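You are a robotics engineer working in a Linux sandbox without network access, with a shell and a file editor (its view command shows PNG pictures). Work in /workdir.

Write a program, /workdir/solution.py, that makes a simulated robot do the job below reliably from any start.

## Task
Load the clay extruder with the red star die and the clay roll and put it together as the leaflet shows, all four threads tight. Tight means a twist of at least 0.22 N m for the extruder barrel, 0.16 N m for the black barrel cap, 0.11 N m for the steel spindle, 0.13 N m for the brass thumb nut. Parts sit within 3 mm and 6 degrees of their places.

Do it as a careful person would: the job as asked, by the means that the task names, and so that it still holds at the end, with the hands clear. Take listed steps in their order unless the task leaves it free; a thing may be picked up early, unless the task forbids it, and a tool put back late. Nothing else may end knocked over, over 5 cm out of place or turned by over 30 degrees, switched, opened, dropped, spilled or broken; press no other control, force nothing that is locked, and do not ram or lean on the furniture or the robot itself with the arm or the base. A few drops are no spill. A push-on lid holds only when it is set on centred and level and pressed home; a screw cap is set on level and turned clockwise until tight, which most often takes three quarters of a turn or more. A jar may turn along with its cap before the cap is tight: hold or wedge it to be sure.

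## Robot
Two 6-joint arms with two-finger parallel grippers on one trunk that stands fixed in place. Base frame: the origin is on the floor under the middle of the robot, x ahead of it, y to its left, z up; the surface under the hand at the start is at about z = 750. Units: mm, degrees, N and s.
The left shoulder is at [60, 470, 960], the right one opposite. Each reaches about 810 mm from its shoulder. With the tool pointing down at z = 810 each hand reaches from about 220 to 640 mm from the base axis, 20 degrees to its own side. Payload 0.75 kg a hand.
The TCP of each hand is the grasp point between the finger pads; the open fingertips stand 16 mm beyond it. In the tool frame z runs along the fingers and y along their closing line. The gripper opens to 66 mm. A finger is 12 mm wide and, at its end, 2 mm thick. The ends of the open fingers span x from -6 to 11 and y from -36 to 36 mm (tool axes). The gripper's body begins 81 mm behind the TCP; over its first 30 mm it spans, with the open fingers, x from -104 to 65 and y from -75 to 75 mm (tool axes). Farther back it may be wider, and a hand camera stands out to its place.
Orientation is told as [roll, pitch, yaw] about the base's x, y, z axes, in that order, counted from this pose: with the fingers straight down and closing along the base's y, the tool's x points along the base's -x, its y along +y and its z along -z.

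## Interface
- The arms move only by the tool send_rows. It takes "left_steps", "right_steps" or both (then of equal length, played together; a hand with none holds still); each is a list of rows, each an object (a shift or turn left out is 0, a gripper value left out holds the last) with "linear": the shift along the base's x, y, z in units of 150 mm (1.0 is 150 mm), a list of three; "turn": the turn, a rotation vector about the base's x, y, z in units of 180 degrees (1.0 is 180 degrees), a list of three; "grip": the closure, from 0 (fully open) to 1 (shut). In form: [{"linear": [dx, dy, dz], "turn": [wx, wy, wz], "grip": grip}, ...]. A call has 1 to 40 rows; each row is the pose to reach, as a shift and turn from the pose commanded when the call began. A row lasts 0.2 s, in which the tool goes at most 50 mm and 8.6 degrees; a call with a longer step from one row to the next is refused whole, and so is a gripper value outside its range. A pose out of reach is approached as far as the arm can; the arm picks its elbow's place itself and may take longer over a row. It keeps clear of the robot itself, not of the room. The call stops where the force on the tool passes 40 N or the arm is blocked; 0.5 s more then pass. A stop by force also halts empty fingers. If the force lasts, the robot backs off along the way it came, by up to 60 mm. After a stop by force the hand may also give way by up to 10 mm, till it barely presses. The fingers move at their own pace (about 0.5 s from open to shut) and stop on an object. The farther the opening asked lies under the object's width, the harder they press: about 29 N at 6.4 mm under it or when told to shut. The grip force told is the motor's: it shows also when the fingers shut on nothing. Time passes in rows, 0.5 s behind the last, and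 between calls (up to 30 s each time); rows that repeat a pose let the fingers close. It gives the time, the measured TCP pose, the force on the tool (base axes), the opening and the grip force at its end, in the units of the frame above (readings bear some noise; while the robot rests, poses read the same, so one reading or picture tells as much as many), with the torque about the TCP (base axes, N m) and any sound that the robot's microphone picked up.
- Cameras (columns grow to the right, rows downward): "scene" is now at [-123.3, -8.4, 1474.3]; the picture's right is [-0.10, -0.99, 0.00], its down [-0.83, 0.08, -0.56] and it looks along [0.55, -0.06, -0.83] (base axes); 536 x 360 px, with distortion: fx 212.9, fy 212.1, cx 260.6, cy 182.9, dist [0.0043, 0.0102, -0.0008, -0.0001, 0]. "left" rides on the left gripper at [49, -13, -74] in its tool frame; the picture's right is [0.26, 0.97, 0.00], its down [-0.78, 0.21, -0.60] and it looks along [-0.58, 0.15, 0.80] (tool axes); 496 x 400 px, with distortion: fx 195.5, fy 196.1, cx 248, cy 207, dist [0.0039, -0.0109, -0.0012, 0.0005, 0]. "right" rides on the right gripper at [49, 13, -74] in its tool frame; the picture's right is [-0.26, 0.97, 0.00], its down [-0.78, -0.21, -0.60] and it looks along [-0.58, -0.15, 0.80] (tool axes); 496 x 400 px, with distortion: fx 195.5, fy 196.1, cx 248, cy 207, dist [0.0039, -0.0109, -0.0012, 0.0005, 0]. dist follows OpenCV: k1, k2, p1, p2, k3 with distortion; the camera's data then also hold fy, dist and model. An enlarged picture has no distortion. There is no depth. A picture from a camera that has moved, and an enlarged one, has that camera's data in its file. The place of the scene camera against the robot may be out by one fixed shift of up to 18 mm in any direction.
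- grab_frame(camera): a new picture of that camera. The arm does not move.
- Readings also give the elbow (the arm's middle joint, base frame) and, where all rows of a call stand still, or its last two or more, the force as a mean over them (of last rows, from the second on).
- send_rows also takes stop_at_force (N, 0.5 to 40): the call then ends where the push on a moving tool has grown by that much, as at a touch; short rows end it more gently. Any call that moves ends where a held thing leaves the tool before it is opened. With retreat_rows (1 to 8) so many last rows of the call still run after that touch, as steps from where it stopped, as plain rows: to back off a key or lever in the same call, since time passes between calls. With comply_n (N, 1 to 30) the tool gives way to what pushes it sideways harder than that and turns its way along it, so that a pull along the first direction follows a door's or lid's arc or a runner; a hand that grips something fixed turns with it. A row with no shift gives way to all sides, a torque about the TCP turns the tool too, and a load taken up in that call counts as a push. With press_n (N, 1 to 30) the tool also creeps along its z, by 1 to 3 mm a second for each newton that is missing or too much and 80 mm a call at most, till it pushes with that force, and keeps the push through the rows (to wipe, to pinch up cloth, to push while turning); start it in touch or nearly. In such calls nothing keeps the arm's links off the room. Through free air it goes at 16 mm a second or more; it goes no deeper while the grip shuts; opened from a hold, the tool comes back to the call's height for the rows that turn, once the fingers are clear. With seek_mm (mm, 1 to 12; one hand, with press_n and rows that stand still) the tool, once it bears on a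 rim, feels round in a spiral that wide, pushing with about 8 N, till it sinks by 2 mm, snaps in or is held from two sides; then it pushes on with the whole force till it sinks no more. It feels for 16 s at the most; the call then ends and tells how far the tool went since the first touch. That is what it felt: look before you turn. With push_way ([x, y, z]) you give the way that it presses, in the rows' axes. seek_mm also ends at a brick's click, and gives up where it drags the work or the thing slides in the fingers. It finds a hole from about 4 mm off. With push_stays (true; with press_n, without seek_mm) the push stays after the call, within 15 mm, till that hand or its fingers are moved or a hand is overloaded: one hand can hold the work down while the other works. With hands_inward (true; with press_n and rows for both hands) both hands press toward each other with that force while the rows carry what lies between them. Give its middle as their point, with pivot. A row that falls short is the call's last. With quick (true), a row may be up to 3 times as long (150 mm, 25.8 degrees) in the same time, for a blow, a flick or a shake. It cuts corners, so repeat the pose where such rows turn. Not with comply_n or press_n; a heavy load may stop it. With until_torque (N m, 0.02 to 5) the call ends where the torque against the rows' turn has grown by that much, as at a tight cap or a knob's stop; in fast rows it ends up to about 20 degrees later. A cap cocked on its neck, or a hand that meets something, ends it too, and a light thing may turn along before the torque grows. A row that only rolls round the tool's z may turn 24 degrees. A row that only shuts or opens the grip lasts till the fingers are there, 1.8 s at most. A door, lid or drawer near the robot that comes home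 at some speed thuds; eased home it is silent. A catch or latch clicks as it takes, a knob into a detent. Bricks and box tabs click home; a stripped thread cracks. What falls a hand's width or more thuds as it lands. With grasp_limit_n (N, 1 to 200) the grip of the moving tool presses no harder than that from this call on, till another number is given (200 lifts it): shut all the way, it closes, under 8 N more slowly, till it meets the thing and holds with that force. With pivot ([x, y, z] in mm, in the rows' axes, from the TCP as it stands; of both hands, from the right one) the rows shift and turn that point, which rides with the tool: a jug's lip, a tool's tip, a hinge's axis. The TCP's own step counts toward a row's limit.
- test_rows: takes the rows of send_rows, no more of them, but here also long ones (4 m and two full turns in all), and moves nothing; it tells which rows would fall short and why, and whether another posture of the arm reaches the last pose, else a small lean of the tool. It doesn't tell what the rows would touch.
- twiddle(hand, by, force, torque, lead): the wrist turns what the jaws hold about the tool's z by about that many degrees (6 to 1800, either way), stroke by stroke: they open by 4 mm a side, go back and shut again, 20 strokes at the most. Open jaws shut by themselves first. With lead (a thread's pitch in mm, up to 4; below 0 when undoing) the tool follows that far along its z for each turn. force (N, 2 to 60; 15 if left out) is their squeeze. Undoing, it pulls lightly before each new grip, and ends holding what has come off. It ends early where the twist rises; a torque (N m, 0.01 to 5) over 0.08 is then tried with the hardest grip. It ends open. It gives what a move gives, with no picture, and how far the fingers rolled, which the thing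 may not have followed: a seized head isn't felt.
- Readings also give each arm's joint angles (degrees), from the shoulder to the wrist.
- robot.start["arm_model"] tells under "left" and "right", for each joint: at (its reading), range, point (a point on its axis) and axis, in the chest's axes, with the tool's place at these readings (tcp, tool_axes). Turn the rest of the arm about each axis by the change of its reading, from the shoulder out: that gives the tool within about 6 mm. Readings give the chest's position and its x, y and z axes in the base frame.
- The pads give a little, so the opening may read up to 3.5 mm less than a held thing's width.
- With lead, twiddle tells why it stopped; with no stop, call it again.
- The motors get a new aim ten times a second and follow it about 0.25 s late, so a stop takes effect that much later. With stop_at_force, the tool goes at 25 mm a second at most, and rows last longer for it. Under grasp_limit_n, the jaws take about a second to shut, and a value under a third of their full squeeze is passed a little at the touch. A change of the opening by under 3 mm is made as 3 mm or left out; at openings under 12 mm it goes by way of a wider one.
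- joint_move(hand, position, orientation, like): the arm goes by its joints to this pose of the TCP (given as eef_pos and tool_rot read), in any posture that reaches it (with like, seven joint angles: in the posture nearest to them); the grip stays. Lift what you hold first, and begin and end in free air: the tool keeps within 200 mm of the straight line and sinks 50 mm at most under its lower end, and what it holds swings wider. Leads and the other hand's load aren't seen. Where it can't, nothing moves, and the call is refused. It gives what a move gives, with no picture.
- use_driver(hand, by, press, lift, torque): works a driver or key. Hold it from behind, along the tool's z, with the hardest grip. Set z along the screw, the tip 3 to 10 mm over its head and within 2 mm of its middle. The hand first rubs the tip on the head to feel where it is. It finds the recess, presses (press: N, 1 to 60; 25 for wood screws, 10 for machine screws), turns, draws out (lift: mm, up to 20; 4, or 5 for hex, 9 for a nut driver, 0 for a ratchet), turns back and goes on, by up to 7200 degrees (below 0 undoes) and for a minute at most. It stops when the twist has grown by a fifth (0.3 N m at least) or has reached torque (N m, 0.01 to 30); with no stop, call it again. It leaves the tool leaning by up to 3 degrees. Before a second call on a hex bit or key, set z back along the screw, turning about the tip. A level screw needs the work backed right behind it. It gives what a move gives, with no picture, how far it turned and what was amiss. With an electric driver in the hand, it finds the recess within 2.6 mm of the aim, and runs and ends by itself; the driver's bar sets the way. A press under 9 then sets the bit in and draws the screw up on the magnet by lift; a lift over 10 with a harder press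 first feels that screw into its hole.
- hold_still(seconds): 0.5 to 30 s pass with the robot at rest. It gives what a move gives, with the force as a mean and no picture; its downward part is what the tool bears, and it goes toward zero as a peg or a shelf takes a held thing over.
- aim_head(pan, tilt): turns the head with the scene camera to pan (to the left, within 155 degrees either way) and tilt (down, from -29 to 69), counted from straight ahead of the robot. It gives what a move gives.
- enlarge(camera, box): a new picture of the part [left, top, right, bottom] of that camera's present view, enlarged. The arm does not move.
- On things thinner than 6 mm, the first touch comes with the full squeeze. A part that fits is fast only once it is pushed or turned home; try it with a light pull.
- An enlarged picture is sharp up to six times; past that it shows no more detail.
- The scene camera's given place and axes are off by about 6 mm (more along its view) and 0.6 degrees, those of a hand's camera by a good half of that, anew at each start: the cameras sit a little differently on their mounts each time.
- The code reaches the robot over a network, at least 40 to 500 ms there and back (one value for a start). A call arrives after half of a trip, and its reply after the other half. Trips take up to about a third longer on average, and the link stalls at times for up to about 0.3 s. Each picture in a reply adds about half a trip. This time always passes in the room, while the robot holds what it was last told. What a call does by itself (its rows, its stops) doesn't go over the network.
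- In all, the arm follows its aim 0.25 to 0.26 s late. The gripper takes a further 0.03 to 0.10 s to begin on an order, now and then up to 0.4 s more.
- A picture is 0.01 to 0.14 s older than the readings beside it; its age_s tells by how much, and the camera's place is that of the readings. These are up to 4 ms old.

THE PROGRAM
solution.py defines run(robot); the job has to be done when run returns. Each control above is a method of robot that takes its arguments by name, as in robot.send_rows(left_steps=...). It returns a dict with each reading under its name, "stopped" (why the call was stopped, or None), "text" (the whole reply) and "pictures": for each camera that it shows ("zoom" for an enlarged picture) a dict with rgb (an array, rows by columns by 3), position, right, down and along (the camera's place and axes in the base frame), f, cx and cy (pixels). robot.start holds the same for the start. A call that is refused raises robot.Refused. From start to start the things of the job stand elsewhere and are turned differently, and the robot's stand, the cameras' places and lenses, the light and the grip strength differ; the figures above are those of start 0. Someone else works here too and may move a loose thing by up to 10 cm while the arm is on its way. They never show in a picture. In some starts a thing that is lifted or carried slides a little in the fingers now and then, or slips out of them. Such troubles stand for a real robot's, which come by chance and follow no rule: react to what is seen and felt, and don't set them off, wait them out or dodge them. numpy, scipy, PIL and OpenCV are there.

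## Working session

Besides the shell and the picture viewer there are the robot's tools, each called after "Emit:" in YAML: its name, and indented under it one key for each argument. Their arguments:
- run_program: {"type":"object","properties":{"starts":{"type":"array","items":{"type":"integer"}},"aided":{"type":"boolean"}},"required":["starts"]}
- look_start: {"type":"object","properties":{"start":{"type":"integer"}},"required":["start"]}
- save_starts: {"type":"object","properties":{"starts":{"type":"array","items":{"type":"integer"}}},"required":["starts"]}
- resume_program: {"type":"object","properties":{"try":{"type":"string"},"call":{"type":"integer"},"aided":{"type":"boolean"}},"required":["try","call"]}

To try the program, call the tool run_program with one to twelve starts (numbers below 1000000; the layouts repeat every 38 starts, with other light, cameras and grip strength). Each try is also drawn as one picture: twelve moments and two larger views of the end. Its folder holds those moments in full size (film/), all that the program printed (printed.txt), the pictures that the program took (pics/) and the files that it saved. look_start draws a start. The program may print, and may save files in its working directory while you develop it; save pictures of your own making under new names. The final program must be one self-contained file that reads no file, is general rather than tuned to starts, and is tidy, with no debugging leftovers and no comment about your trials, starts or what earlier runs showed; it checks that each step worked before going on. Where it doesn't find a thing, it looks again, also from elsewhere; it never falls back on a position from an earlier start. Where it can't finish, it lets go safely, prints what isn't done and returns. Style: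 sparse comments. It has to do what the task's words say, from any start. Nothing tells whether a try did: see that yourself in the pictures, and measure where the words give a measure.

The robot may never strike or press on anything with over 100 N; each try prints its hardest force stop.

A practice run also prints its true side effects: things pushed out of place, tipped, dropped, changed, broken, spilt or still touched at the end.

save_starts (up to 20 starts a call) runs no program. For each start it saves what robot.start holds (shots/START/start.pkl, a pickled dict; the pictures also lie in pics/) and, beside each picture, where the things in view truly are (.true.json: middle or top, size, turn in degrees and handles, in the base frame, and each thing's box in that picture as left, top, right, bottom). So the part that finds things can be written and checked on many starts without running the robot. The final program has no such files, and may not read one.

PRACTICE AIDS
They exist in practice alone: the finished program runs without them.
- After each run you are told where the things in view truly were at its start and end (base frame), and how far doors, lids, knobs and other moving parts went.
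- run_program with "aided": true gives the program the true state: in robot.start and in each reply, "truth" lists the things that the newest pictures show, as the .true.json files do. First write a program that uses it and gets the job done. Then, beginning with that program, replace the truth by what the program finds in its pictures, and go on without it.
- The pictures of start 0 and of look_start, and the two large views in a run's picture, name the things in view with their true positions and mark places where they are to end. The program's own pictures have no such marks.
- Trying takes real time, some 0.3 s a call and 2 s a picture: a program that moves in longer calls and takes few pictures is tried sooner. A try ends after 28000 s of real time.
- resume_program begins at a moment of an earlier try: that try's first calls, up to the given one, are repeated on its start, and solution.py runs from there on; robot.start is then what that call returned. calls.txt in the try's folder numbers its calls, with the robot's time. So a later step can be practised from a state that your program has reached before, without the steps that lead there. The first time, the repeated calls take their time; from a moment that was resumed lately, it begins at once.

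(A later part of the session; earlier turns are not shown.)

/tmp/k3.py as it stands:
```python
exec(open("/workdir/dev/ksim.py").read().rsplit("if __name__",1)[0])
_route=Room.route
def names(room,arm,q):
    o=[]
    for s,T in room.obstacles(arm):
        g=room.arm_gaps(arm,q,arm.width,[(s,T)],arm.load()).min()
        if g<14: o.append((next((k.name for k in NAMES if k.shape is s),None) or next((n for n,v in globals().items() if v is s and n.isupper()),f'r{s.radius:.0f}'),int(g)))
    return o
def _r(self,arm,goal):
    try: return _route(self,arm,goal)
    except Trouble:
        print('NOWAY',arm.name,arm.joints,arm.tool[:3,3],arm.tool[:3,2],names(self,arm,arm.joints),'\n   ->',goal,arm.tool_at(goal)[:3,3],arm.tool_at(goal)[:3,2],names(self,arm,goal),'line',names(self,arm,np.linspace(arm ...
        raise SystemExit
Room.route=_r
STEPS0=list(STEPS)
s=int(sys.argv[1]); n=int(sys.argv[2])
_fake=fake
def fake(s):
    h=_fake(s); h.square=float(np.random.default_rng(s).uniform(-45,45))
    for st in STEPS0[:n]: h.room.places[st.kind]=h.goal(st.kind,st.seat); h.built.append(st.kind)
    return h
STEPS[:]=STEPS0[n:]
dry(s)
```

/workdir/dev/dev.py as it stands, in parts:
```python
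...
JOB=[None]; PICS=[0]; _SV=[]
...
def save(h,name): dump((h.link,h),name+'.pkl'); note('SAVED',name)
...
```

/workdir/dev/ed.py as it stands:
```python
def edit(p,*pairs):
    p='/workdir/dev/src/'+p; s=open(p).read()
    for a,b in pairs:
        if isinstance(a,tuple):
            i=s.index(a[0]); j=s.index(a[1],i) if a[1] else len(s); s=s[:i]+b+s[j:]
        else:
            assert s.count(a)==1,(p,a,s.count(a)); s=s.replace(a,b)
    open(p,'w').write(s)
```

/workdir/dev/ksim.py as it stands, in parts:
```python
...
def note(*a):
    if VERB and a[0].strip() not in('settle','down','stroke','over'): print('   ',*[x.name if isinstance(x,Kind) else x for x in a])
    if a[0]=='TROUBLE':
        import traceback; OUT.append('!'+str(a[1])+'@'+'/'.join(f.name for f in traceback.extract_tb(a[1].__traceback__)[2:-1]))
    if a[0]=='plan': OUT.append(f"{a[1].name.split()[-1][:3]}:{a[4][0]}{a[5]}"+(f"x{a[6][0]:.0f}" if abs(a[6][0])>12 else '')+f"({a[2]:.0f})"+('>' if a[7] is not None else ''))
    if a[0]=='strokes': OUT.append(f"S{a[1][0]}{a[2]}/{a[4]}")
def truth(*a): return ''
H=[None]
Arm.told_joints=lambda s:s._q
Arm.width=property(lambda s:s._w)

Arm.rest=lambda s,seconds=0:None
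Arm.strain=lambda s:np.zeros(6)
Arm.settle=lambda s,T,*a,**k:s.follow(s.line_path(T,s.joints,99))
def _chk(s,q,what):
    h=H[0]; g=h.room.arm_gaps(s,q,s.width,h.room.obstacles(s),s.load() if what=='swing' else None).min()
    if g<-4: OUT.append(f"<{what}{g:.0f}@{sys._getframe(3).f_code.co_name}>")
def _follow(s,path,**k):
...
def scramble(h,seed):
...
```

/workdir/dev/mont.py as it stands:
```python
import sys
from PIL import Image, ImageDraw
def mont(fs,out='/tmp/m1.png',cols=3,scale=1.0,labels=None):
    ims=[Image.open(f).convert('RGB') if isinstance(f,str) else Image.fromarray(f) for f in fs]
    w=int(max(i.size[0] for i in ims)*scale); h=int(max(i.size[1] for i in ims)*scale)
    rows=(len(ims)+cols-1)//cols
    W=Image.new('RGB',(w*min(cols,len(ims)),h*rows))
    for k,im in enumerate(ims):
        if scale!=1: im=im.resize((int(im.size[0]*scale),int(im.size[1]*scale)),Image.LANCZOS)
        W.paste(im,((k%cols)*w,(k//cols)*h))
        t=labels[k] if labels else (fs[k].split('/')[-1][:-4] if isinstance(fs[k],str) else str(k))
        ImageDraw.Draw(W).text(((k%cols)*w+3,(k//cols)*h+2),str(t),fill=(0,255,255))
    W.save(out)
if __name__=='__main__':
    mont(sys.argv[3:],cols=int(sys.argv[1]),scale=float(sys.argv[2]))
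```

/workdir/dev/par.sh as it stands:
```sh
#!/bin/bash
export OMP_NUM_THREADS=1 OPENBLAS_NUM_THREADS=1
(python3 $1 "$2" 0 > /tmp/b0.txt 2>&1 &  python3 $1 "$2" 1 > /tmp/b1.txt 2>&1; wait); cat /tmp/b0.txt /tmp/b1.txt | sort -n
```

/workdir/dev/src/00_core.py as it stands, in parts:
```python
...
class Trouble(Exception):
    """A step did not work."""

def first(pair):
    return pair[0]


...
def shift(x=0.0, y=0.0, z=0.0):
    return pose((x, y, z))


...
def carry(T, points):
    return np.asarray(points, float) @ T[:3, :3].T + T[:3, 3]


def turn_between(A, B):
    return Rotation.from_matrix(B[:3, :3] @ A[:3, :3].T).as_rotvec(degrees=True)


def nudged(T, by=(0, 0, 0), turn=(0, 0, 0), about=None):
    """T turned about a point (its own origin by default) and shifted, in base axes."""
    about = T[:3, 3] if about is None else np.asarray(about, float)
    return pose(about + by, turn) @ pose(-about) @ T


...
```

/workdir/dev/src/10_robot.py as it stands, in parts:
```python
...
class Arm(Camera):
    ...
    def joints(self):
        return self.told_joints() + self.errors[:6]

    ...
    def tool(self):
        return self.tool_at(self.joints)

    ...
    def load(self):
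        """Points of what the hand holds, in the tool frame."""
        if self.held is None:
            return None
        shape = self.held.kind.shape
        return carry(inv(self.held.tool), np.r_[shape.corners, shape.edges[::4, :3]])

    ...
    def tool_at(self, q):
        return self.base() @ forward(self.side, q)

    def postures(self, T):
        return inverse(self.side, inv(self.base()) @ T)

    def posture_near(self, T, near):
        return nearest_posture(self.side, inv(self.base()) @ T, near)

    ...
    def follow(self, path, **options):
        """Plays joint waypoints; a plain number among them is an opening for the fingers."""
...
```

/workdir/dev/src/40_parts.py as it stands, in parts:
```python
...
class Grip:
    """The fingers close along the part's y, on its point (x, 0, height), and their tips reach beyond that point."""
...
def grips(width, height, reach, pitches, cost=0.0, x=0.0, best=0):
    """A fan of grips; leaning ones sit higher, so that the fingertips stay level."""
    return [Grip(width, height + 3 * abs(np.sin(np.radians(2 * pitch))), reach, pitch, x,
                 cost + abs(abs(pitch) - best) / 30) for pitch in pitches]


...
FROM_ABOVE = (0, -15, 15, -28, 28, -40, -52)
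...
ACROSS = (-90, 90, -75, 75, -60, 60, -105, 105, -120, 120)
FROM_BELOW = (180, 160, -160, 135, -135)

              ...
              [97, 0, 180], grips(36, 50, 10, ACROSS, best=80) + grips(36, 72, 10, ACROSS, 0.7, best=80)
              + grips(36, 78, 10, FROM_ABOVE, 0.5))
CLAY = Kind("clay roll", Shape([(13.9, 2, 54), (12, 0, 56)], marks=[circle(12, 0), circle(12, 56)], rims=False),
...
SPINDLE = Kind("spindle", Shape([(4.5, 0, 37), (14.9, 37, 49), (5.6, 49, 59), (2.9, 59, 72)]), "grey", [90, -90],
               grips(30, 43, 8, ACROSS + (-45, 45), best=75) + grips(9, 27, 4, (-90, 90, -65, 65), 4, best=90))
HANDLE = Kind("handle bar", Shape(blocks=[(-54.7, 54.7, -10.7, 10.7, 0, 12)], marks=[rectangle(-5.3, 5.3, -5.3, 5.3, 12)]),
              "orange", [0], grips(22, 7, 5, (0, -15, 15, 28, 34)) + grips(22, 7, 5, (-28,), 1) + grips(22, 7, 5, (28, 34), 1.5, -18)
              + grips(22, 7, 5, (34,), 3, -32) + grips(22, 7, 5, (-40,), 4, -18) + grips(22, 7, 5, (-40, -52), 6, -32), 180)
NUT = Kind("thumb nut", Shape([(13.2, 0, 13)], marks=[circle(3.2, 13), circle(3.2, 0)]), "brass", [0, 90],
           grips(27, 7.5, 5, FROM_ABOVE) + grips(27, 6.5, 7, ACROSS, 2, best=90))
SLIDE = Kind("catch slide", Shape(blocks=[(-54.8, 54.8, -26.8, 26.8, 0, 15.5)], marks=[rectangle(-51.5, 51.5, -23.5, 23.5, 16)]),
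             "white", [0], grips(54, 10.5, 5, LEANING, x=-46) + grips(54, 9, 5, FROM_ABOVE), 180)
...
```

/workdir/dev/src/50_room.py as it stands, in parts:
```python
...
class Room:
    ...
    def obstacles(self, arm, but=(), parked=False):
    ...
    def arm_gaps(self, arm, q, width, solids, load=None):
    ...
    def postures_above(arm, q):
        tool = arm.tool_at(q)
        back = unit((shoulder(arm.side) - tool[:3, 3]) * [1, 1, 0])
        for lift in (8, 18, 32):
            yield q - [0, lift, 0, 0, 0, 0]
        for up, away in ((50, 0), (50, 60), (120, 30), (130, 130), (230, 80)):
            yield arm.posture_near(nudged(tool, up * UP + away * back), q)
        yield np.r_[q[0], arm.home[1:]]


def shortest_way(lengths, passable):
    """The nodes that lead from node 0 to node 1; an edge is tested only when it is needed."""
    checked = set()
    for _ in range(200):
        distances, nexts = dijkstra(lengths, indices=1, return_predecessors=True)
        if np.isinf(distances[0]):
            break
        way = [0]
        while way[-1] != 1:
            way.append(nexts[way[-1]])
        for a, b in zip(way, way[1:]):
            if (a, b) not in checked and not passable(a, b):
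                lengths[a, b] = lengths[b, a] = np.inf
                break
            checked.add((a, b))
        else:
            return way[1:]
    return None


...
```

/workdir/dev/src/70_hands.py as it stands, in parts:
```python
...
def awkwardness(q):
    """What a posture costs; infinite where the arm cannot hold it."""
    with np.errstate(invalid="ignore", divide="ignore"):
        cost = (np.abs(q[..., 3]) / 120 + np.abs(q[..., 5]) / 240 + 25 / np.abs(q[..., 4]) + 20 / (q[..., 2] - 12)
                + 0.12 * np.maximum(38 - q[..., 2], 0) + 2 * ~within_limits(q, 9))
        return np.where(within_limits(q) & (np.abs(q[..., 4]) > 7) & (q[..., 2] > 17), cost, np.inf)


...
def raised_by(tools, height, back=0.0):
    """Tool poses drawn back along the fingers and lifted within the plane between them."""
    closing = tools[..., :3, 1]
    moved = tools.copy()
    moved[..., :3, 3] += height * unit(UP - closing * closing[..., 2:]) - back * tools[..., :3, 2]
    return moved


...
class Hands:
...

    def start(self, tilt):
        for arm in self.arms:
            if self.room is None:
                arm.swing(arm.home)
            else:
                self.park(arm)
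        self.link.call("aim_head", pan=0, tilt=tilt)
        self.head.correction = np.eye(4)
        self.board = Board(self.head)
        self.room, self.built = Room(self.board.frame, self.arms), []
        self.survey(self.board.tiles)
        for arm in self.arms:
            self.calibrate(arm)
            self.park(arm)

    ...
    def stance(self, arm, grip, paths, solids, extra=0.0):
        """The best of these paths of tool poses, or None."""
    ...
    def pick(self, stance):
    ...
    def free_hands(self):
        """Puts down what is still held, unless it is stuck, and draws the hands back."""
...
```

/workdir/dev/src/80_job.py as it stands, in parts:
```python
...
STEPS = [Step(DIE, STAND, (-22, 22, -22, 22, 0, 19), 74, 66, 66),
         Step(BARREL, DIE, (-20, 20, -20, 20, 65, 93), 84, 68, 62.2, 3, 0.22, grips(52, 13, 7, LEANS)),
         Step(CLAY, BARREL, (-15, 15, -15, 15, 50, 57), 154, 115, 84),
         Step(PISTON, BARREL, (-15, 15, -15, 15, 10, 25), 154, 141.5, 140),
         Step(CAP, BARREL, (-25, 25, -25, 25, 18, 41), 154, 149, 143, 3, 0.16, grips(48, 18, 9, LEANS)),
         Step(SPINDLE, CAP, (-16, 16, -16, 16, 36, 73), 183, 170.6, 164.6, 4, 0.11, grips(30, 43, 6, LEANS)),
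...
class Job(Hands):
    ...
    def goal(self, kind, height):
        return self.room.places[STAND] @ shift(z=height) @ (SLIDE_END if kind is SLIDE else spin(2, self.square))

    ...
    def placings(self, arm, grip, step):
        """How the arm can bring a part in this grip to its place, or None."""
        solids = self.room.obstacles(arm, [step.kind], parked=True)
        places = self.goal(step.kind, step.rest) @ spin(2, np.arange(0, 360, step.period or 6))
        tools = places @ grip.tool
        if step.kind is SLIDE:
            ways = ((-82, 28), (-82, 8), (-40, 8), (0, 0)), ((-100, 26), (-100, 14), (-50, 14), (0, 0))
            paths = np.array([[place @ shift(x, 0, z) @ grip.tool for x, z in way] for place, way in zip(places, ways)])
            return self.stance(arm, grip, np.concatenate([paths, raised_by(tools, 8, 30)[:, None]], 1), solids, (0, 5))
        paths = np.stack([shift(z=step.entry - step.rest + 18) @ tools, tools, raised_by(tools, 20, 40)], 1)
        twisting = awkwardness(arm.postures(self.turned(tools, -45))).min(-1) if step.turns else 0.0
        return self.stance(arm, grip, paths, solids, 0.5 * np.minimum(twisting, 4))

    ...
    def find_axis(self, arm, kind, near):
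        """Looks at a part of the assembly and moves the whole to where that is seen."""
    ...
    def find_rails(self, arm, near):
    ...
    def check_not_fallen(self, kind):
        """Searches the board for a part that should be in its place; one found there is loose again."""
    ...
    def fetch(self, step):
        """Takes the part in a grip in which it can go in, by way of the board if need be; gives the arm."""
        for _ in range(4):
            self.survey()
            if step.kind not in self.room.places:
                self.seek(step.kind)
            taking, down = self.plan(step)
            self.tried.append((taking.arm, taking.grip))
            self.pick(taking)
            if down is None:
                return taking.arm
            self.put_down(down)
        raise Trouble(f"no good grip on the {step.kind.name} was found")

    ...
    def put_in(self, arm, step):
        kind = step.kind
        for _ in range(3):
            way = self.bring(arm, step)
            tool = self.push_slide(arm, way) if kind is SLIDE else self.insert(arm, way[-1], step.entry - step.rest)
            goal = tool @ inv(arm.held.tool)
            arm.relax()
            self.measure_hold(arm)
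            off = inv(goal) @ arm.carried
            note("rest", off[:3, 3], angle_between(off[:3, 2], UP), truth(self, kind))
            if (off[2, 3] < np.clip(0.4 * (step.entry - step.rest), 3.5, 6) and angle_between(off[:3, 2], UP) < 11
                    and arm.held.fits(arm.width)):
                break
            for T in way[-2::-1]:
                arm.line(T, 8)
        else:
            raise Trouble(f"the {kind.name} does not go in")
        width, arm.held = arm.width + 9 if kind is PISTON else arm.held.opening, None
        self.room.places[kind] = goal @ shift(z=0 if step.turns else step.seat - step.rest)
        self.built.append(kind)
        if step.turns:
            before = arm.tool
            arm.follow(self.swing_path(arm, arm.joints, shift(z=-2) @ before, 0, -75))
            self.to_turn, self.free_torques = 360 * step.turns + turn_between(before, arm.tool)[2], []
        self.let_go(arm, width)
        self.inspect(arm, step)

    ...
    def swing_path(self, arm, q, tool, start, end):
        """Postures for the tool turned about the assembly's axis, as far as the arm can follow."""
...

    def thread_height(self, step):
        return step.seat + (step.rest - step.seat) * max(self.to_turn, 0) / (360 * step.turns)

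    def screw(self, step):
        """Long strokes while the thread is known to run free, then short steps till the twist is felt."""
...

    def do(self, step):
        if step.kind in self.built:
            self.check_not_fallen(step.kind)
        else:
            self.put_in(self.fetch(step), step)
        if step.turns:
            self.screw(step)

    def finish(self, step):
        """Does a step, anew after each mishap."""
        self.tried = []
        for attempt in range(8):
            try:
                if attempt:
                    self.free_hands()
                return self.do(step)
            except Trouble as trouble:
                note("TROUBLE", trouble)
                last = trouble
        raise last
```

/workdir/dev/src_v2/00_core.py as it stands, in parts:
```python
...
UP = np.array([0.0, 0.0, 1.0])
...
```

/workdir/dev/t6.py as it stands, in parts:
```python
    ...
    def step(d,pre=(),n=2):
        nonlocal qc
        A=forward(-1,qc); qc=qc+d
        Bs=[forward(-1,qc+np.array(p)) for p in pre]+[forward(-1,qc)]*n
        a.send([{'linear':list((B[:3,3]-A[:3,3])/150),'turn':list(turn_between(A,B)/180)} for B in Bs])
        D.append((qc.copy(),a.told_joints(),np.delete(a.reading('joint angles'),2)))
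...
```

```bash
cd /workdir/dev; cat > /tmp/k4.py <<'EOF'
exec(open("/workdir/dev/ksim.py").read().rsplit("if __name__",1)[0])
for s in (16,5,1,0):
  h=fake(s); H[0]=h
  for a in h.arms: a._q,a._w=a.home,66.
  for st in STEPS[:6]: h.room.places[st.kind]=h.goal(st.kind,st.seat); h.built.append(st.kind)
  for sq in range(0,90,10):
    h.square=sq; o=[]
    for a in h.arms:
        for g in list(HANDLE.grips)+[Grip(22,9,5,p,x) for p,x in((-52,-42),(-58,-32),(-58,-42))]:
            g.kind=HANDLE; st=h.placings(a,g,STEPS[6])
            if st: o.append(f"{a.name[0]}{g.pitch}x{g.tool[0,3]:.0f}({st.cost:.1f})")
    print(s,sq,*o)
EOF
python3 /tmp/k4.py | cut -c1-260
```

```text
16 0 l-52x-39(2.0) l-52x-49(1.7) l-58x-40(1.7) l-58x-50(1.7)
16 10 l-52x-39(2.6) l-52x-49(1.8) l-58x-40(1.8) l-58x-50(1.7) r-58x-40(3.1) r-58x-50(2.0)
16 20 l-40x-38(5.8) l-52x-39(1.6) l-52x-49(1.6) l-58x-40(1.7) l-58x-50(1.7) r-52x-39(2.1) r-52x-49(1.6) r-58x-40(1.8) r-58x-50(1.8)
16 30 l-40x-24(3.6) l-40x-38(1.5) l-52x-39(1.6) l-52x-49(1.6) l-58x-40(1.8) l-58x-50(1.9) r-52x-39(1.5) r-52x-49(1.5) r-58x-40(1.8) r-58x-50(1.8)
16 40 l-40x-24(1.8) l-40x-38(1.2) l-52x-39(1.6) l-52x-49(1.6) l-58x-40(2.1) l-58x-50(2.2) r-52x-39(1.3) r-52x-49(1.3) r-58x-40(1.7) r-58x-50(1.8)
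16 50 l-40x-24(1.2) l-40x-38(1.0) l-52x-39(1.4) l-52x-49(1.4) l-58x-40(2.2) l-58x-50(2.3) r-52x-39(1.4) r-52x-49(1.4) r-58x-40(1.8) r-58x-50(1.9)
16 60 l-40x-24(1.6) l-40x-38(1.2) l-52x-39(1.5) l-52x-49(1.6) l-58x-40(2.1) l-58x-50(2.2) r-52x-39(1.5) r-52x-49(1.5) r-58x-40(1.8) r-58x-50(1.8)
16 70 l-40x-24(3.1) l-40x-38(1.4) l-52x-39(1.6) l-52x-49(1.6) l-58x-40(1.9) l-58x-50(1.9) r-52x-39(3.7) r-52x-49(2.1) r-58x-40(1.8) r-58x-50(1.7)
16 80 l-40x-38(3.9) l-52x-39(1.6) l-52x-49(1.6) l-58x-40(1.7) l-58x-50(1.7) r-58x-50(4.8)
5 0 l-40x-24(3.2) l-40x-38(1.8) l-52x-39(1.6) l-52x-49(1.6) l-58x-40(1.7) l-58x-50(1.7) r-52x-49(4.9) r-58x-40(2.9) r-58x-50(2.1)
5 10 l-40x-24(1.9) l-40x-38(1.5) l-52x-39(1.6) l-52x-49(1.6) l-58x-40(1.7) l-58x-50(1.7) r-52x-39(1.7) r-52x-49(1.6) r-58x-40(1.7) r-58x-50(1.7)
5 20 l-40x-24(1.3) l-40x-38(1.3) l-52x-39(1.6) l-52x-49(1.6) l-58x-40(1.8) l-58x-50(1.8) r-40x-38(3.1) r-52x-39(1.6) r-52x-49(1.6) r-58x-40(1.8) r-58x-50(1.8)
5 30 l34x7(2.9) l-40x-24(1.2) l-40x-38(1.2) l-52x-39(1.7) l-52x-49(1.7) l-58x-40(2.0) l-58x-50(2.1) r-40x-24(3.0) r-40x-38(1.4) r-52x-39(1.6) r-52x-49(1.6) r-58x-40(1.9) r-58x-50(2.0)
5 40 l34x7(4.1) l-40x-24(1.1) l-40x-38(1.1) l-52x-39(1.7) l-52x-49(1.8) l-58x-40(2.6) l-58x-50(2.7) r-40x-24(1.8) r-40x-38(1.1) r-52x-39(1.5) r-52x-49(1.5) r-58x-40(2.2) r-58x-50(2.3)
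5 50 l-40x-24(1.0) l-40x-38(1.0) l-52x-39(1.6) l-52x-49(1.7) l-58x-40(3.1) l-58x-50(3.4) r-40x-24(1.8) r-40x-38(1.1) r-52x-39(1.5) r-52x-49(1.5) r-58x-40(2.2) r-58x-50(2.3)
5 60 l34x7(2.3) l-40x-24(1.1) l-40x-38(1.1) l-52x-39(1.7) l-52x-49(1.8) l-58x-40(2.3) l-58x-50(2.4) r-40x-24(2.8) r-40x-38(1.3) r-52x-39(1.6) r-52x-49(1.6) r-58x-40(2.0) r-58x-50(2.0)
5 70 l34x7(3.5) l-40x-24(1.3) l-40x-38(1.3) l-52x-39(1.6) l-52x-49(1.7) l-58x-40(1.9) l-58x-50(1.9) r-40x-38(2.7) r-52x-39(1.6) r-52x-49(1.6) r-58x-40(1.8) r-58x-50(1.8)
5 80 l-40x-24(1.4) l-40x-38(1.3) l-52x-39(1.6) l-52x-49(1.6) l-58x-40(1.7) l-58x-50(1.7) r-52x-39(1.6) r-52x-49(1.6) r-58x-40(1.7) r-58x-50(1.7)
1 0 l-52x-39(5.1) l-52x-49(3.2) l-58x-40(2.1) l-58x-50(1.8) r-40x-38(3.1) r-52x-39(1.6) r-52x-49(1.6) r-58x-40(1.7) r-58x-50(1.7)
1 10 l-52x-39(1.6) l-52x-49(1.6) l-58x-40(1.7) l-58x-50(1.7) r-40x-24(1.5) r-40x-38(1.4) r-52x-39(1.6) r-52x-49(1.6) r-58x-40(1.7) r-58x-50(1.7)
1 20 l-40x-24(4.4) l-40x-38(1.8) l-52x-39(1.6) l-52x-49(1.6) l-58x-40(1.8) l-58x-50(1.8) r-40x-24(1.3) r-40x-38(1.3) r-52x-39(1.6) r-52x-49(1.6) r-58x-40(1.9) r-58x-50(1.9)
1 30 l-40x-24(1.8) l-40x-38(1.3) l-52x-39(1.6) l-52x-49(1.6) l-58x-40(2.0) l-58x-50(2.0) r34x7(3.5) r-40x-24(1.2) r-40x-38(1.2) r-52x-39(1.7) r-52x-49(1.7) r-58x-40(2.3) r-58x-50(2.3)
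1 40 l-40x-24(1.2) l-40x-38(1.1) l-52x-39(1.5) l-52x-49(1.6) l-58x-40(2.3) l-58x-50(2.4) r-40x-24(1.0) r-40x-38(1.0) r-52x-39(1.6) r-52x-49(1.7) r-58x-40(2.9) r-58x-50(3.2)
1 50 l-40x-24(1.2) l-40x-38(1.1) l-52x-39(1.5) l-52x-49(1.6) l-58x-40(2.3) l-58x-50(2.4) r34x7(5.0) r-40x-24(1.1) r-40x-38(1.1) r-52x-39(1.7) r-52x-49(1.8) r-58x-40(2.6) r-58x-50(2.7)
1 60 l-40x-24(1.8) l-40x-38(1.3) l-52x-39(1.6) l-52x-49(1.6) l-58x-40(2.0) l-58x-50(2.0) r34x7(4.4) r-40x-24(1.2) r-40x-38(1.2) r-52x-39(1.7) r-52x-49(1.7) r-58x-40(2.0) r-58x-50(2.1)
1 70 l-40x-24(4.4) l-40x-38(1.8) l-52x-39(1.6) l-52x-49(1.6) l-58x-40(1.8) l-58x-50(1.8) r-40x-24(1.4) r-40x-38(1.3) r-52x-39(1.6) r-52x-49(1.6) r-58x-40(1.8) r-58x-50(1.8)
1 80 l-52x-39(1.6) l-52x-49(1.6) l-58x-40(1.7) l-58x-50(1.7) r-40x-24(2.7) r-40x-38(1.6) r-52x-39(1.6) r-52x-49(1.6) r-58x-40(1.7) r-58x-50(1.7)
0 0 l34x7(2.5) l34x-11(5.9) l-40x-24(1.4) l-40x-38(1.4) l-52x-39(1.5) l-52x-49(1.5) l-58x-40(1.6) l-58x-50(1.6) r-40x-24(6.8) r-40x-38(2.7) r-52x-39(1.6) r-52x-49(1.6) r-58x-40(1.7) r-58x-50(1.7)
0 10 l28x6(3.1) l34x7(1.7) l-28x-4(3.1) l34x-11(2.3) l34x-25(4.5) l-40x-24(1.3) l-40x-38(1.3) l-52x-39(1.6) l-52x-49(1.6) l-58x-40(1.6) l-58x-50(1.6) r-40x-24(3.3) r-40x-38(1.8) r-52x-39(1.6) r-52x-49(1.6) r-58x-40(1.7) r-58x-50(1.7)
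0 20 l28x6(1.8) l34x7(1.6) l-28x-4(1.5) l28x-12(4.8) l34x-11(1.8) l34x-25(2.6) l-40x-24(1.3) l-40x-38(1.3) l-52x-39(1.7) l-52x-49(1.7) l-58x-40(1.9) l-58x-50(1.9) r-40x-24(1.4) r-40x-38(1.3) r-52x-39(1.6) r-52x-49(1.6) r-58x-40(1.8) r-58x-50(1.8)
0 30 l28x6(1.7) l34x7(1.6) l-28x-4(1.2) l28x-12(3.2) l34x-11(1.7) l34x-25(1.9) l-40x-24(1.2) l-40x-38(1.2) l-52x-39(1.8) l-52x-49(1.9) l-58x-40(2.3) l-58x-50(2.3) r34x7(5.2) r-40x-24(1.2) r-40x-38(1.2) r-52x-39(1.6) r-52x-49(1.7) r-58x-40(2.0) r-58x-50(2.0)
0 40 l-28x-4(1.0) l-40x-24(1.1) l-40x-38(1.1) l-52x-39(2.0) l-52x-49(2.1) l-58x-40(3.7) l-58x-50(3.9) r34x7(5.2) r-40x-24(1.1) r-40x-38(1.1) r-52x-39(1.7) r-52x-49(1.8) r-58x-40(2.5) r-58x-50(2.6)
0 50 l-28x-4(1.0) l-40x-24(1.1) l-40x-38(1.1) l-52x-39(2.0) l-52x-49(2.1) l-58x-40(3.7) l-58x-50(3.9) r-40x-24(1.0) r-40x-38(1.0) r-52x-39(1.6) r-52x-49(1.6) r-58x-40(2.9) r-58x-50(3.2)
0 60 l28x6(1.7) l34x7(1.6) l-28x-4(1.2) l28x-12(3.2) l34x-11(1.7) l34x-25(1.9) l-40x-24(1.2) l-40x-38(1.2) l-52x-39(1.8) l-52x-49(1.9) l-58x-40(2.3) l-58x-50(2.3) r34x7(3.5) r-40x-24(1.1) r-40x-38(1.1) r-52x-39(1.7) r-52x-49(1.7) r-58x-40(2.3) r-58x-50(2.4)
0 70 l28x6(1.8) l34x7(1.6) l-28x-4(1.5) l28x-12(4.8) l34x-11(1.8) l34x-25(2.6) l-40x-24(1.3) l-40x-38(1.3) l-52x-39(1.7) l-52x-49(1.7) l-58x-40(1.9) l-58x-50(1.9) r-40x-24(1.3) r-40x-38(1.2) r-52x-39(1.6) r-52x-49(1.7) r-58x-40(1.9) r-58x-50(1.9)
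0 80 l28x6(3.1) l34x7(1.7) l-28x-4(3.1) l34x-11(2.3) l34x-25(4.5) l-40x-24(1.3) l-40x-38(1.3) l-52x-39(1.6) l-52x-49(1.6) l-58x-40(1.6) l-58x-50(1.6) r-40x-24(1.5) r-40x-38(1.4) r-52x-39(1.6) r-52x-49(1.6) r-58x-40(1.7) r-58x-50(1.7)
```

```bash
cd /workdir/dev; python3 - <<'EOF'
from ed import edit
edit('40_parts.py',
("""(0, -15, 15, 28, 34)) + grips(22, 7, 5, (-28,), 1) + grips(22, 7, 5, (28, 34), 1.5, -18)
              + grips(22, 7, 5, (34,), 3, -32) + grips(22, 7, 5, (-40,), 4, -18) + grips(22, 7, 5, (-40, -52), 6, -32), 180)
""","""[grip for pitches, cost, x in (
                  ((0, -15, 15, 28, 34), 0, 0), ((-28,), 1, 0), ((28, 34), 1.5, -18), ((34,), 3, -32), ((-40,), 4, -18),
                  ((-40, -52), 6, -32), ((-52,), 9, -42)) for grip in grips(22, 7, 5, pitches, cost, x)], 180)
"""),
('"orange", [0], grips(22, 7, 5, [grip','"orange", [0], [grip'))
edit('50_room.py',
("for _ in range(200):","for _ in range(500):"),
("""        for up, away in ((50, 0), (50, 60), (120, 30), (130, 130), (230, 80)):
            yield arm.posture_near(nudged(tool, up * UP + away * back), q)
""","""        for up, away, aside in ((50, 0, 0), (50, 60, 0), (120, 30, 0), (130, 130, 0), (230, 80, 0), (40, 40, 80), (40, 40, -80)):
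            yield arm.posture_near(nudged(tool, up * UP + away * back + aside * np.cross(UP, back)), q)
"""))
edit('80_job.py',
("""            self.tried.append((taking.arm, taking.grip))
            self.pick(taking)
""","""            self.tried.append((taking.arm, taking.grip))
            if down is None and step.kind is SLIDE:
                self.find_rails(taking.arm, self.placings(taking.arm, taking.grip, step).joints[0])
            self.pick(taking)
"""),
("""        if step.kind is SLIDE:
            self.find_rails(arm, stance.joints[0])
        else:
            self.find_axis(arm, step.host, stance.joints[0])
""","""        if step.kind is not SLIDE:
            self.find_axis(arm, step.host, stance.joints[0])
"""))
EOF
cat > /tmp/k5.py <<'EOF'
exec(open("/tmp/k3.py").read().split("STEPS0=")[0])
def _chk(s,q,what):
    h=H[0]; g=h.room.arm_gaps(s,q,s.width,h.room.obstacles(s),s.load() if what=='swing' else None).min()
    if g<-4:
        print(what,sys._getframe(3).f_code.co_name,s.name,s.width)
        for x in q[::max(len(q)//6,1)]: print('  ',x,s.tool_at(x)[:3,3],s.tool_at(x)[:3,2],names(h.room,s,x))
exec("STEPS0="+open("/tmp/k3.py").read().split("STEPS0=")[1].replace("STEPS0[n:]","STEPS0[n:n+1]"))
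EOF
python3 /tmp/k5.py 14 1
```

```text
follow let_go left 52
   [ 25.79  61.06  63.66 -82.17 -78.87  54.52] [502.33  40.75 881.83] [-0.21 -0.98 -0.  ] [('stand', 6), ('clay roll', -12), ('barrel', 7)]
   [ 25.27  60.05  64.49 -82.51 -79.27  54.75] [503.38  45.64 887.67] [-0.21 -0.98  0.  ] [('stand', 11), ('clay roll', -8), ('barrel', 8)]
   [ 24.75  59.07  65.26 -82.85 -79.67  55.02] [504.44  50.52 893.5 ] [-0.21 -0.98  0.  ] [('clay roll', -2), ('barrel', 8)]
   [ 24.23  58.11  65.99 -83.19 -80.07  55.31] [505.5   55.41 899.33] [-0.21 -0.98  0.  ] [('clay roll', 3), ('barrel', 9)]
   [ 23.71  57.17  66.66 -83.54 -80.47  55.63] [506.56  60.3  905.17] [-0.21 -0.98  0.  ] [('clay roll', 9), ('barrel', 11)]
   [ 23.18  56.26  67.28 -83.89 -80.88  55.97] [507.61  65.19 911.  ] [-0.21 -0.98  0.  ] []
14 (500,30,y-90) bar:l-90(4) Sl-28/120 sw9 5s
```

```bash
cd /workdir/dev; python3 - <<'EOF'
from ed import edit
edit('80_job.py',
("""            before = arm.tool
            arm.follow(self.swing_path(arm, arm.joints, shift(z=-2) @ before, 0, -75))
            self.to_turn, self.free_torques = 360 * step.turns + turn_between(before, arm.tool)[2], []
""","""            self.start_thread(arm, step)
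"""),
("""    def thread_height(self, step):""",'''    def start_thread(self, arm, step):
        """Turns the part a little in the grip that brought it, as far as there is room."""
        before = arm.tool
        path = [arm.joints] + self.swing_path(arm, arm.joints, shift(z=-2) @ before, 0, -75)
        gaps = self.room.arm_gaps(arm, path, arm.width + 16, self.room.obstacles(arm, self.built))
        arm.follow(path[:np.r_[gaps < min(gaps[0] - 1, 4), True].argmax()])
        self.to_turn, self.free_torques = 360 * step.turns + turn_between(before, arm.tool)[2], []

    def thread_height(self, step):'''))
EOF
time Q=1 ./par.sh ksim.py "[0,3,5,8,9,10,12,14,16]+list(range(20,35))"
```

```text
0 (500,30,y-90) bar:r-40x-24(13) <see bar 0.21@inspect30> sli:r-40x-52(7) <see stand 0.28@find_rails83> sw72 29s
3 (500,130,y-90) bar:l-15(5) <see bar 0.23@inspect30> sw71 30s
5 (550,30,y-90) sw60 18s
8 (550,80,y-90) sw73 29s
9 (550,80,y-90) sli:l-40x-52(7) <see stand 0.28@find_rails83> sw64 36s
10 (500,-70,y-90) bar:r-15(12) <see bar 0.22@inspect30> sw71 28s
12 (550,18,y-74) bar:l-40x-24(14) <see bar 0.21@inspect30> sw69 24s
14 (500,30,y-90) sw69 23s
16 (600,30,y-90) spi:r-90(14) <see spindle 0.22@measure_hold82>*2 <see spindle 0.02@measure_hold82> sw72 22s
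20 (527,-6,y147) bar:r-40x-24(11) <see bar 0.23@inspect30> sw68 23s
21 (511,31,y40) bar:r-40x-24(11) <see bar 0.27@inspect30> sw69 25s
22 (566,205,y-59) sw81 56s
23 (425,-167,y-125) pis:l-52(10) <follow-6@pick> sw65 33s
24 (473,-16,y-157) sw65 24s
25 (492,-154,y1) rol:l-60(8) <see roll 0.20@measure_hold82> Sr-15/120 !neither hand can take the catch slide@fetch*8 FAIL sw65 58s
26 (572,116,y61) bar:l-28(7) !neither hand can take the thumb nut@fetch*8 FAIL sw66 37s
27 (428,-33,y-25) sw74 38s
28 (492,371,y-18) spi:l-90(9) <see spindle 0.22@measure_hold82>*2 <see spindle 0.02@measure_hold82> sw76 39s
29 (566,-220,y47) bar:r-15(5) <see bar 0.16@inspect30> sw71 70s
30 (424,39,y-78) Sl-40/120 !neither hand can put the catch slide in its place@fetch*8 FAIL sw69 38s
31 (536,112,y-116) sw71 38s
32 (551,-183,y-113) die:r-15(3) !neither hand can take the barrel@fetch*8 FAIL sw66 66s
33 (604,-127,y-148) bar:r-40x-24(11) <see bar 0.24@inspect30> Sr-40/70 !neither hand can put the catch slide in its place@fetch*8 FAIL sw71 81s
34 (488,174,y-36) sw77 81s
real	7m54.439s
user	15m27.649s
sys	0m0.476s
```

```bash
cd /workdir/dev; cat > /tmp/k6.py <<'EOF'
exec(open("/tmp/k3.py").read().split("STEPS0=")[0])
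def setup(s,n):
    h=fake(s%20); scramble(h,s); H[0]=h
    for a in h.arms: a._q,a._w=a.home,66.
    for st in STEPS[:n]: h.room.places[st.kind]=h.goal(st.kind,st.seat); h.built.append(st.kind)
    return h
ims=[]
for s,n in ((25,8),(26,7),(32,1),(30,8),(33,8)):
    h=setup(s,n); im=np.full((500,1100,3),255,np.uint8)
    px=lambda P:np.c_[550-P[:,1],800-P[:,0]].astype(np.int32)
    cv2.polylines(im,[px(carry(h.board.frame,[(-160,-400,0),(160,-400,0),(160,400,0),(-160,400,0)]))],True,(0,0,0))
    for k,T in list(h.room.places.items()):
        for p in k.shape.pieces: cv2.polylines(im,[cv2.convexHull(px(carry(T,p)))],True,(0,0,255) if k is STEPS[n].kind else (0,120,0),2)
    cv2.putText(im,str(s),(10,40),0,1.2,0,2); cv2.imwrite(f'/tmp/L{s}.png',im); ims.append(f'/tmp/L{s}.png')
os.system('python3 mont.py 2 0.6 '+' '.join(ims))
EOF
python3 /tmp/k6.py
```

```text
(no output)
```

View /tmp/m1.png

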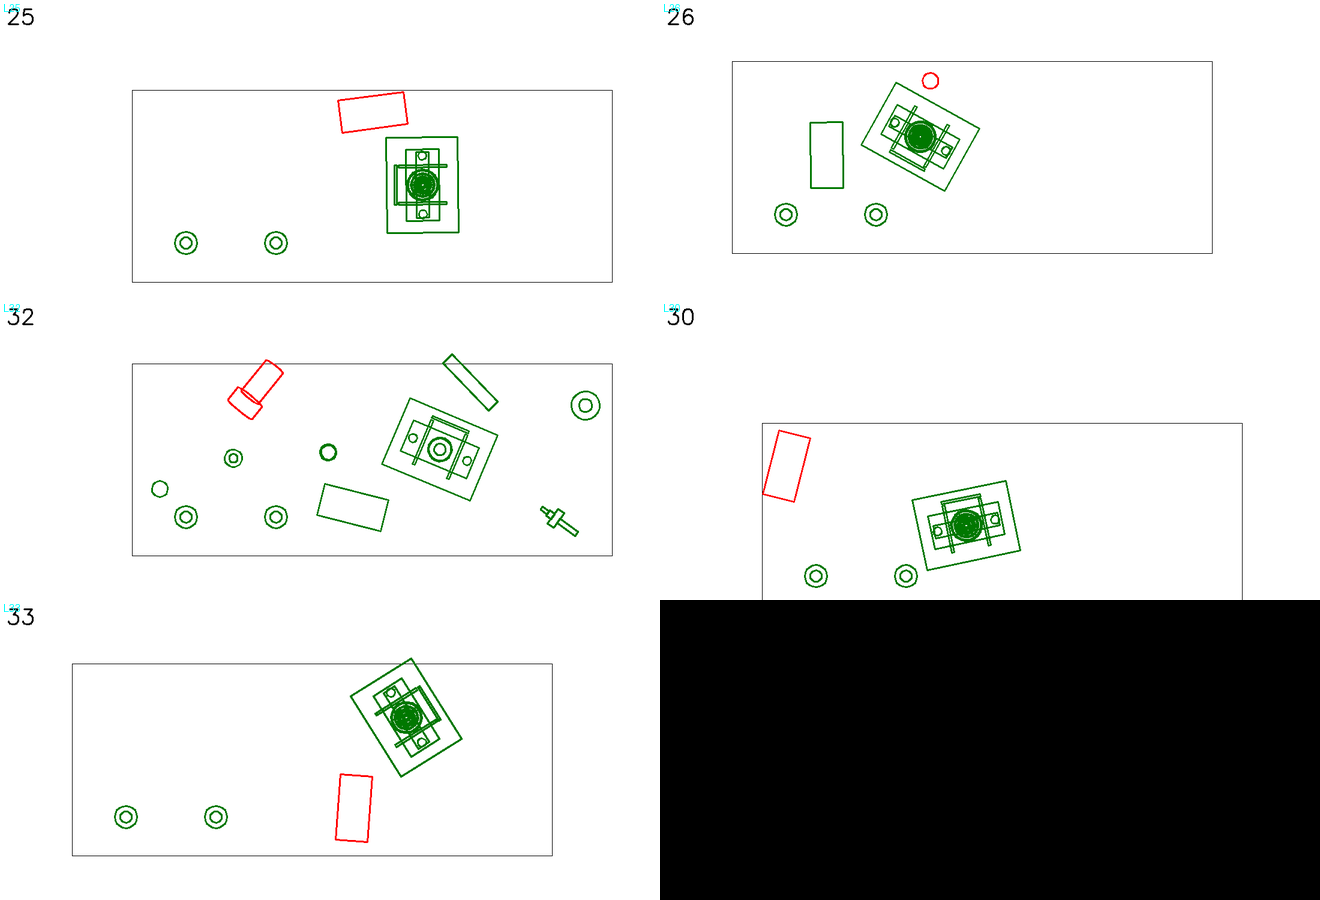

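```bash
cd /workdir/dev; cat > /tmp/k7.py <<'EOF'
exec(open("/tmp/k6.py").read().split("ims=[]")[0])
for s,n in ((32,1),(26,7),(25,8)):
    h=setup(s,n); k=STEPS[n].kind; P=h.room.places[k]; print(s,carry(P,k.shape.middle),P[:3,2],h.board.frame[:3,3])
    for a in h.arms:
        for g in k.grips:
            tools=P@k.turns@g.tool; paths=np.stack([raised_by(tools,20,40),raised_by(tools,12),tools],1)
            q=np.moveaxis(a.postures(paths),2,1); c=awkwardness(q).max(-1)
            best=[]
            for i in zip(*np.nonzero(np.isfinite(c))):
                best.append((h.room.arm_gaps(a,q[i],g.opening,h.room.obstacles(a,parked=True)).min(),i))
            if best:
                gap,i=max(best,key=first); a._w=g.opening
                if gap>-25: print('  ',a.name,g.pitch,g.tool[:3,3],round(gap,1),[x for x in names(h.room,a,q[i]) if x[1]<0])
EOF
python3 /tmp/k7.py
```

```text
32 [653.13 121.   783.  ] [ 0.77 -0.62 -0.12] [533.13 -70.   760.  ]
26 [665.32  99.26 766.5 ] [0. 0. 1.] [537.19  30.   760.  ]
   left -40 [-5.84  0.   19.91] -21.1 [('stand', -12), ('red star die', -10), ('barrel', -21), ('clay roll', -17), ('piston', -10), ('barrel cap', -17), ('spindle', -7), ('handle bar', -13)]
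   left -52 [-7.46  0.   18.74] -20.7 [('stand', -14), ('red star die', -10), ('barrel', -20), ('clay roll', -14), ('piston', -9), ('barrel cap', -7), ('handle bar', -9)]
   left -60 [-6.71  0.   15.47] -20.2 [('r1056', -5), ('r431', -15), ('stand', -12), ('red star die', -9), ('barrel', -20), ('clay roll', -16), ('handle bar', -3)]
25 [612.58 -71.73 767.75] [0. 0. 1.] [490. -70. 760.]
```

```bash
cd /workdir/dev; python3 - <<'EOF'
from ed import edit
edit('40_parts.py',
("""+ grips(36, 78, 10, FROM_ABOVE, 0.5))""","""+ grips(36, 78, 10, FROM_ABOVE, 0.5) + grips(36, 66, 5, SLANTING + (-90, 90), 3, best=90))"""),
("""grips(30, 43, 8, ACROSS + (-45, 45), best=75)""","""grips(30, 43, 8, ACROSS + SLANTING, best=75)"""),
("FROM_BELOW = ","SLANTING = (-45, 45, -135, 135)\nFROM_BELOW = "))
edit('70_hands.py',
("""    def start(self, tilt):
""","""    def get_ready(self):
        retrying(self.start, (50, 56, 44, 50))

    def start(self, tilt):
"""))
edit('00_core.py',
("""def first(pair):""",'''def retrying(action, arguments):
    """Calls the action with one argument after the other till it works."""
    for argument in arguments:
        try:
            return action(argument)
        except (Trouble, ValueError, IndexError) as trouble:
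            note("TROUBLE", trouble)
            last = trouble
    raise Trouble(last)


def first(pair):'''))
edit('80_job.py',
(("    def do(self, step):",None),'''    def finish(self, step):
        """Does a step, anew after each mishap."""
        def attempt(again):
            if again:
                self.free_hands()
            if step.kind in self.built:
                self.check_not_fallen(step.kind)
            else:
                self.put_in(self.fetch(step), step)
            if step.turns:
                self.screw(step)

        self.tried = []
        retrying(attempt, range(9))


def run(robot):
    job, to_do = Job(robot), list(STEPS)
    try:
        job.get_ready()
        while to_do:
            job.finish(to_do[0])
            del to_do[0]
        print("The extruder is loaded and put together.")
    except Trouble as trouble:
        print(f"Stopped, because {trouble}. Not done: {', '.join(step.kind.name for step in to_do)}.")
    if job.room is not None:
        with contextlib.suppress(Trouble):
            retrying(lambda _: job.free_hands(), range(3))
'''))
open('build.py','w').write('''import sys,glob,os,re
d=os.path.dirname(os.path.abspath(__file__))
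src=''.join(open(f).read() for f in sorted(glob.glob(d+'/src/*.py')))
if sys.argv[1:]==['--final']:
    src=re.sub(r'(?m)^ *note\\(.*\\n','',src); assert 'note(' not in src and 'truth' not in src
else:
    src+=''.join('\\n'+open(d+'/'+f).read() for f in sys.argv[1:])
compile(src,'solution.py','exec')
open(d+'/../solution.py','w').write(src)
''')
open('t15.py','w').write('''import traceback
_note=note
def note(*a):
    if a[0]=='TROUBLE': a=a+('/'.join(f"{f.name}" for f in traceback.extract_tb(a[1].__traceback__)[2:]),type(a[1]).__name__)
    _note(*a)
_init,_finish,_ready=Job.__init__,Job.finish,Job.get_ready
def _i(self,robot): JOB[0]=self; _init(self,robot)
def _f(self,step): _finish(self,step); save(self,step.kind.name.split()[-1])
def _g(self): _ready(self); save(self,'start')
Job.__init__,Job.finish,Job.get_ready=_i,_f,_g
_run=run
def run(robot):
    _run(robot); h=JOB[0]; note('END',*[truth(h,s.kind) for s in STEPS])
''')
EOF
python3 build.py --final && python3 build.py hooks.py dev.py t15.py && Q=1 ./par.sh ksim.py "[32,6]"; rm -rf src_v3; cp -r src src_v3
```

```text
6 (500,30,y-90) sw72 26s
32 (551,-183,y-113) sw85 76s
```

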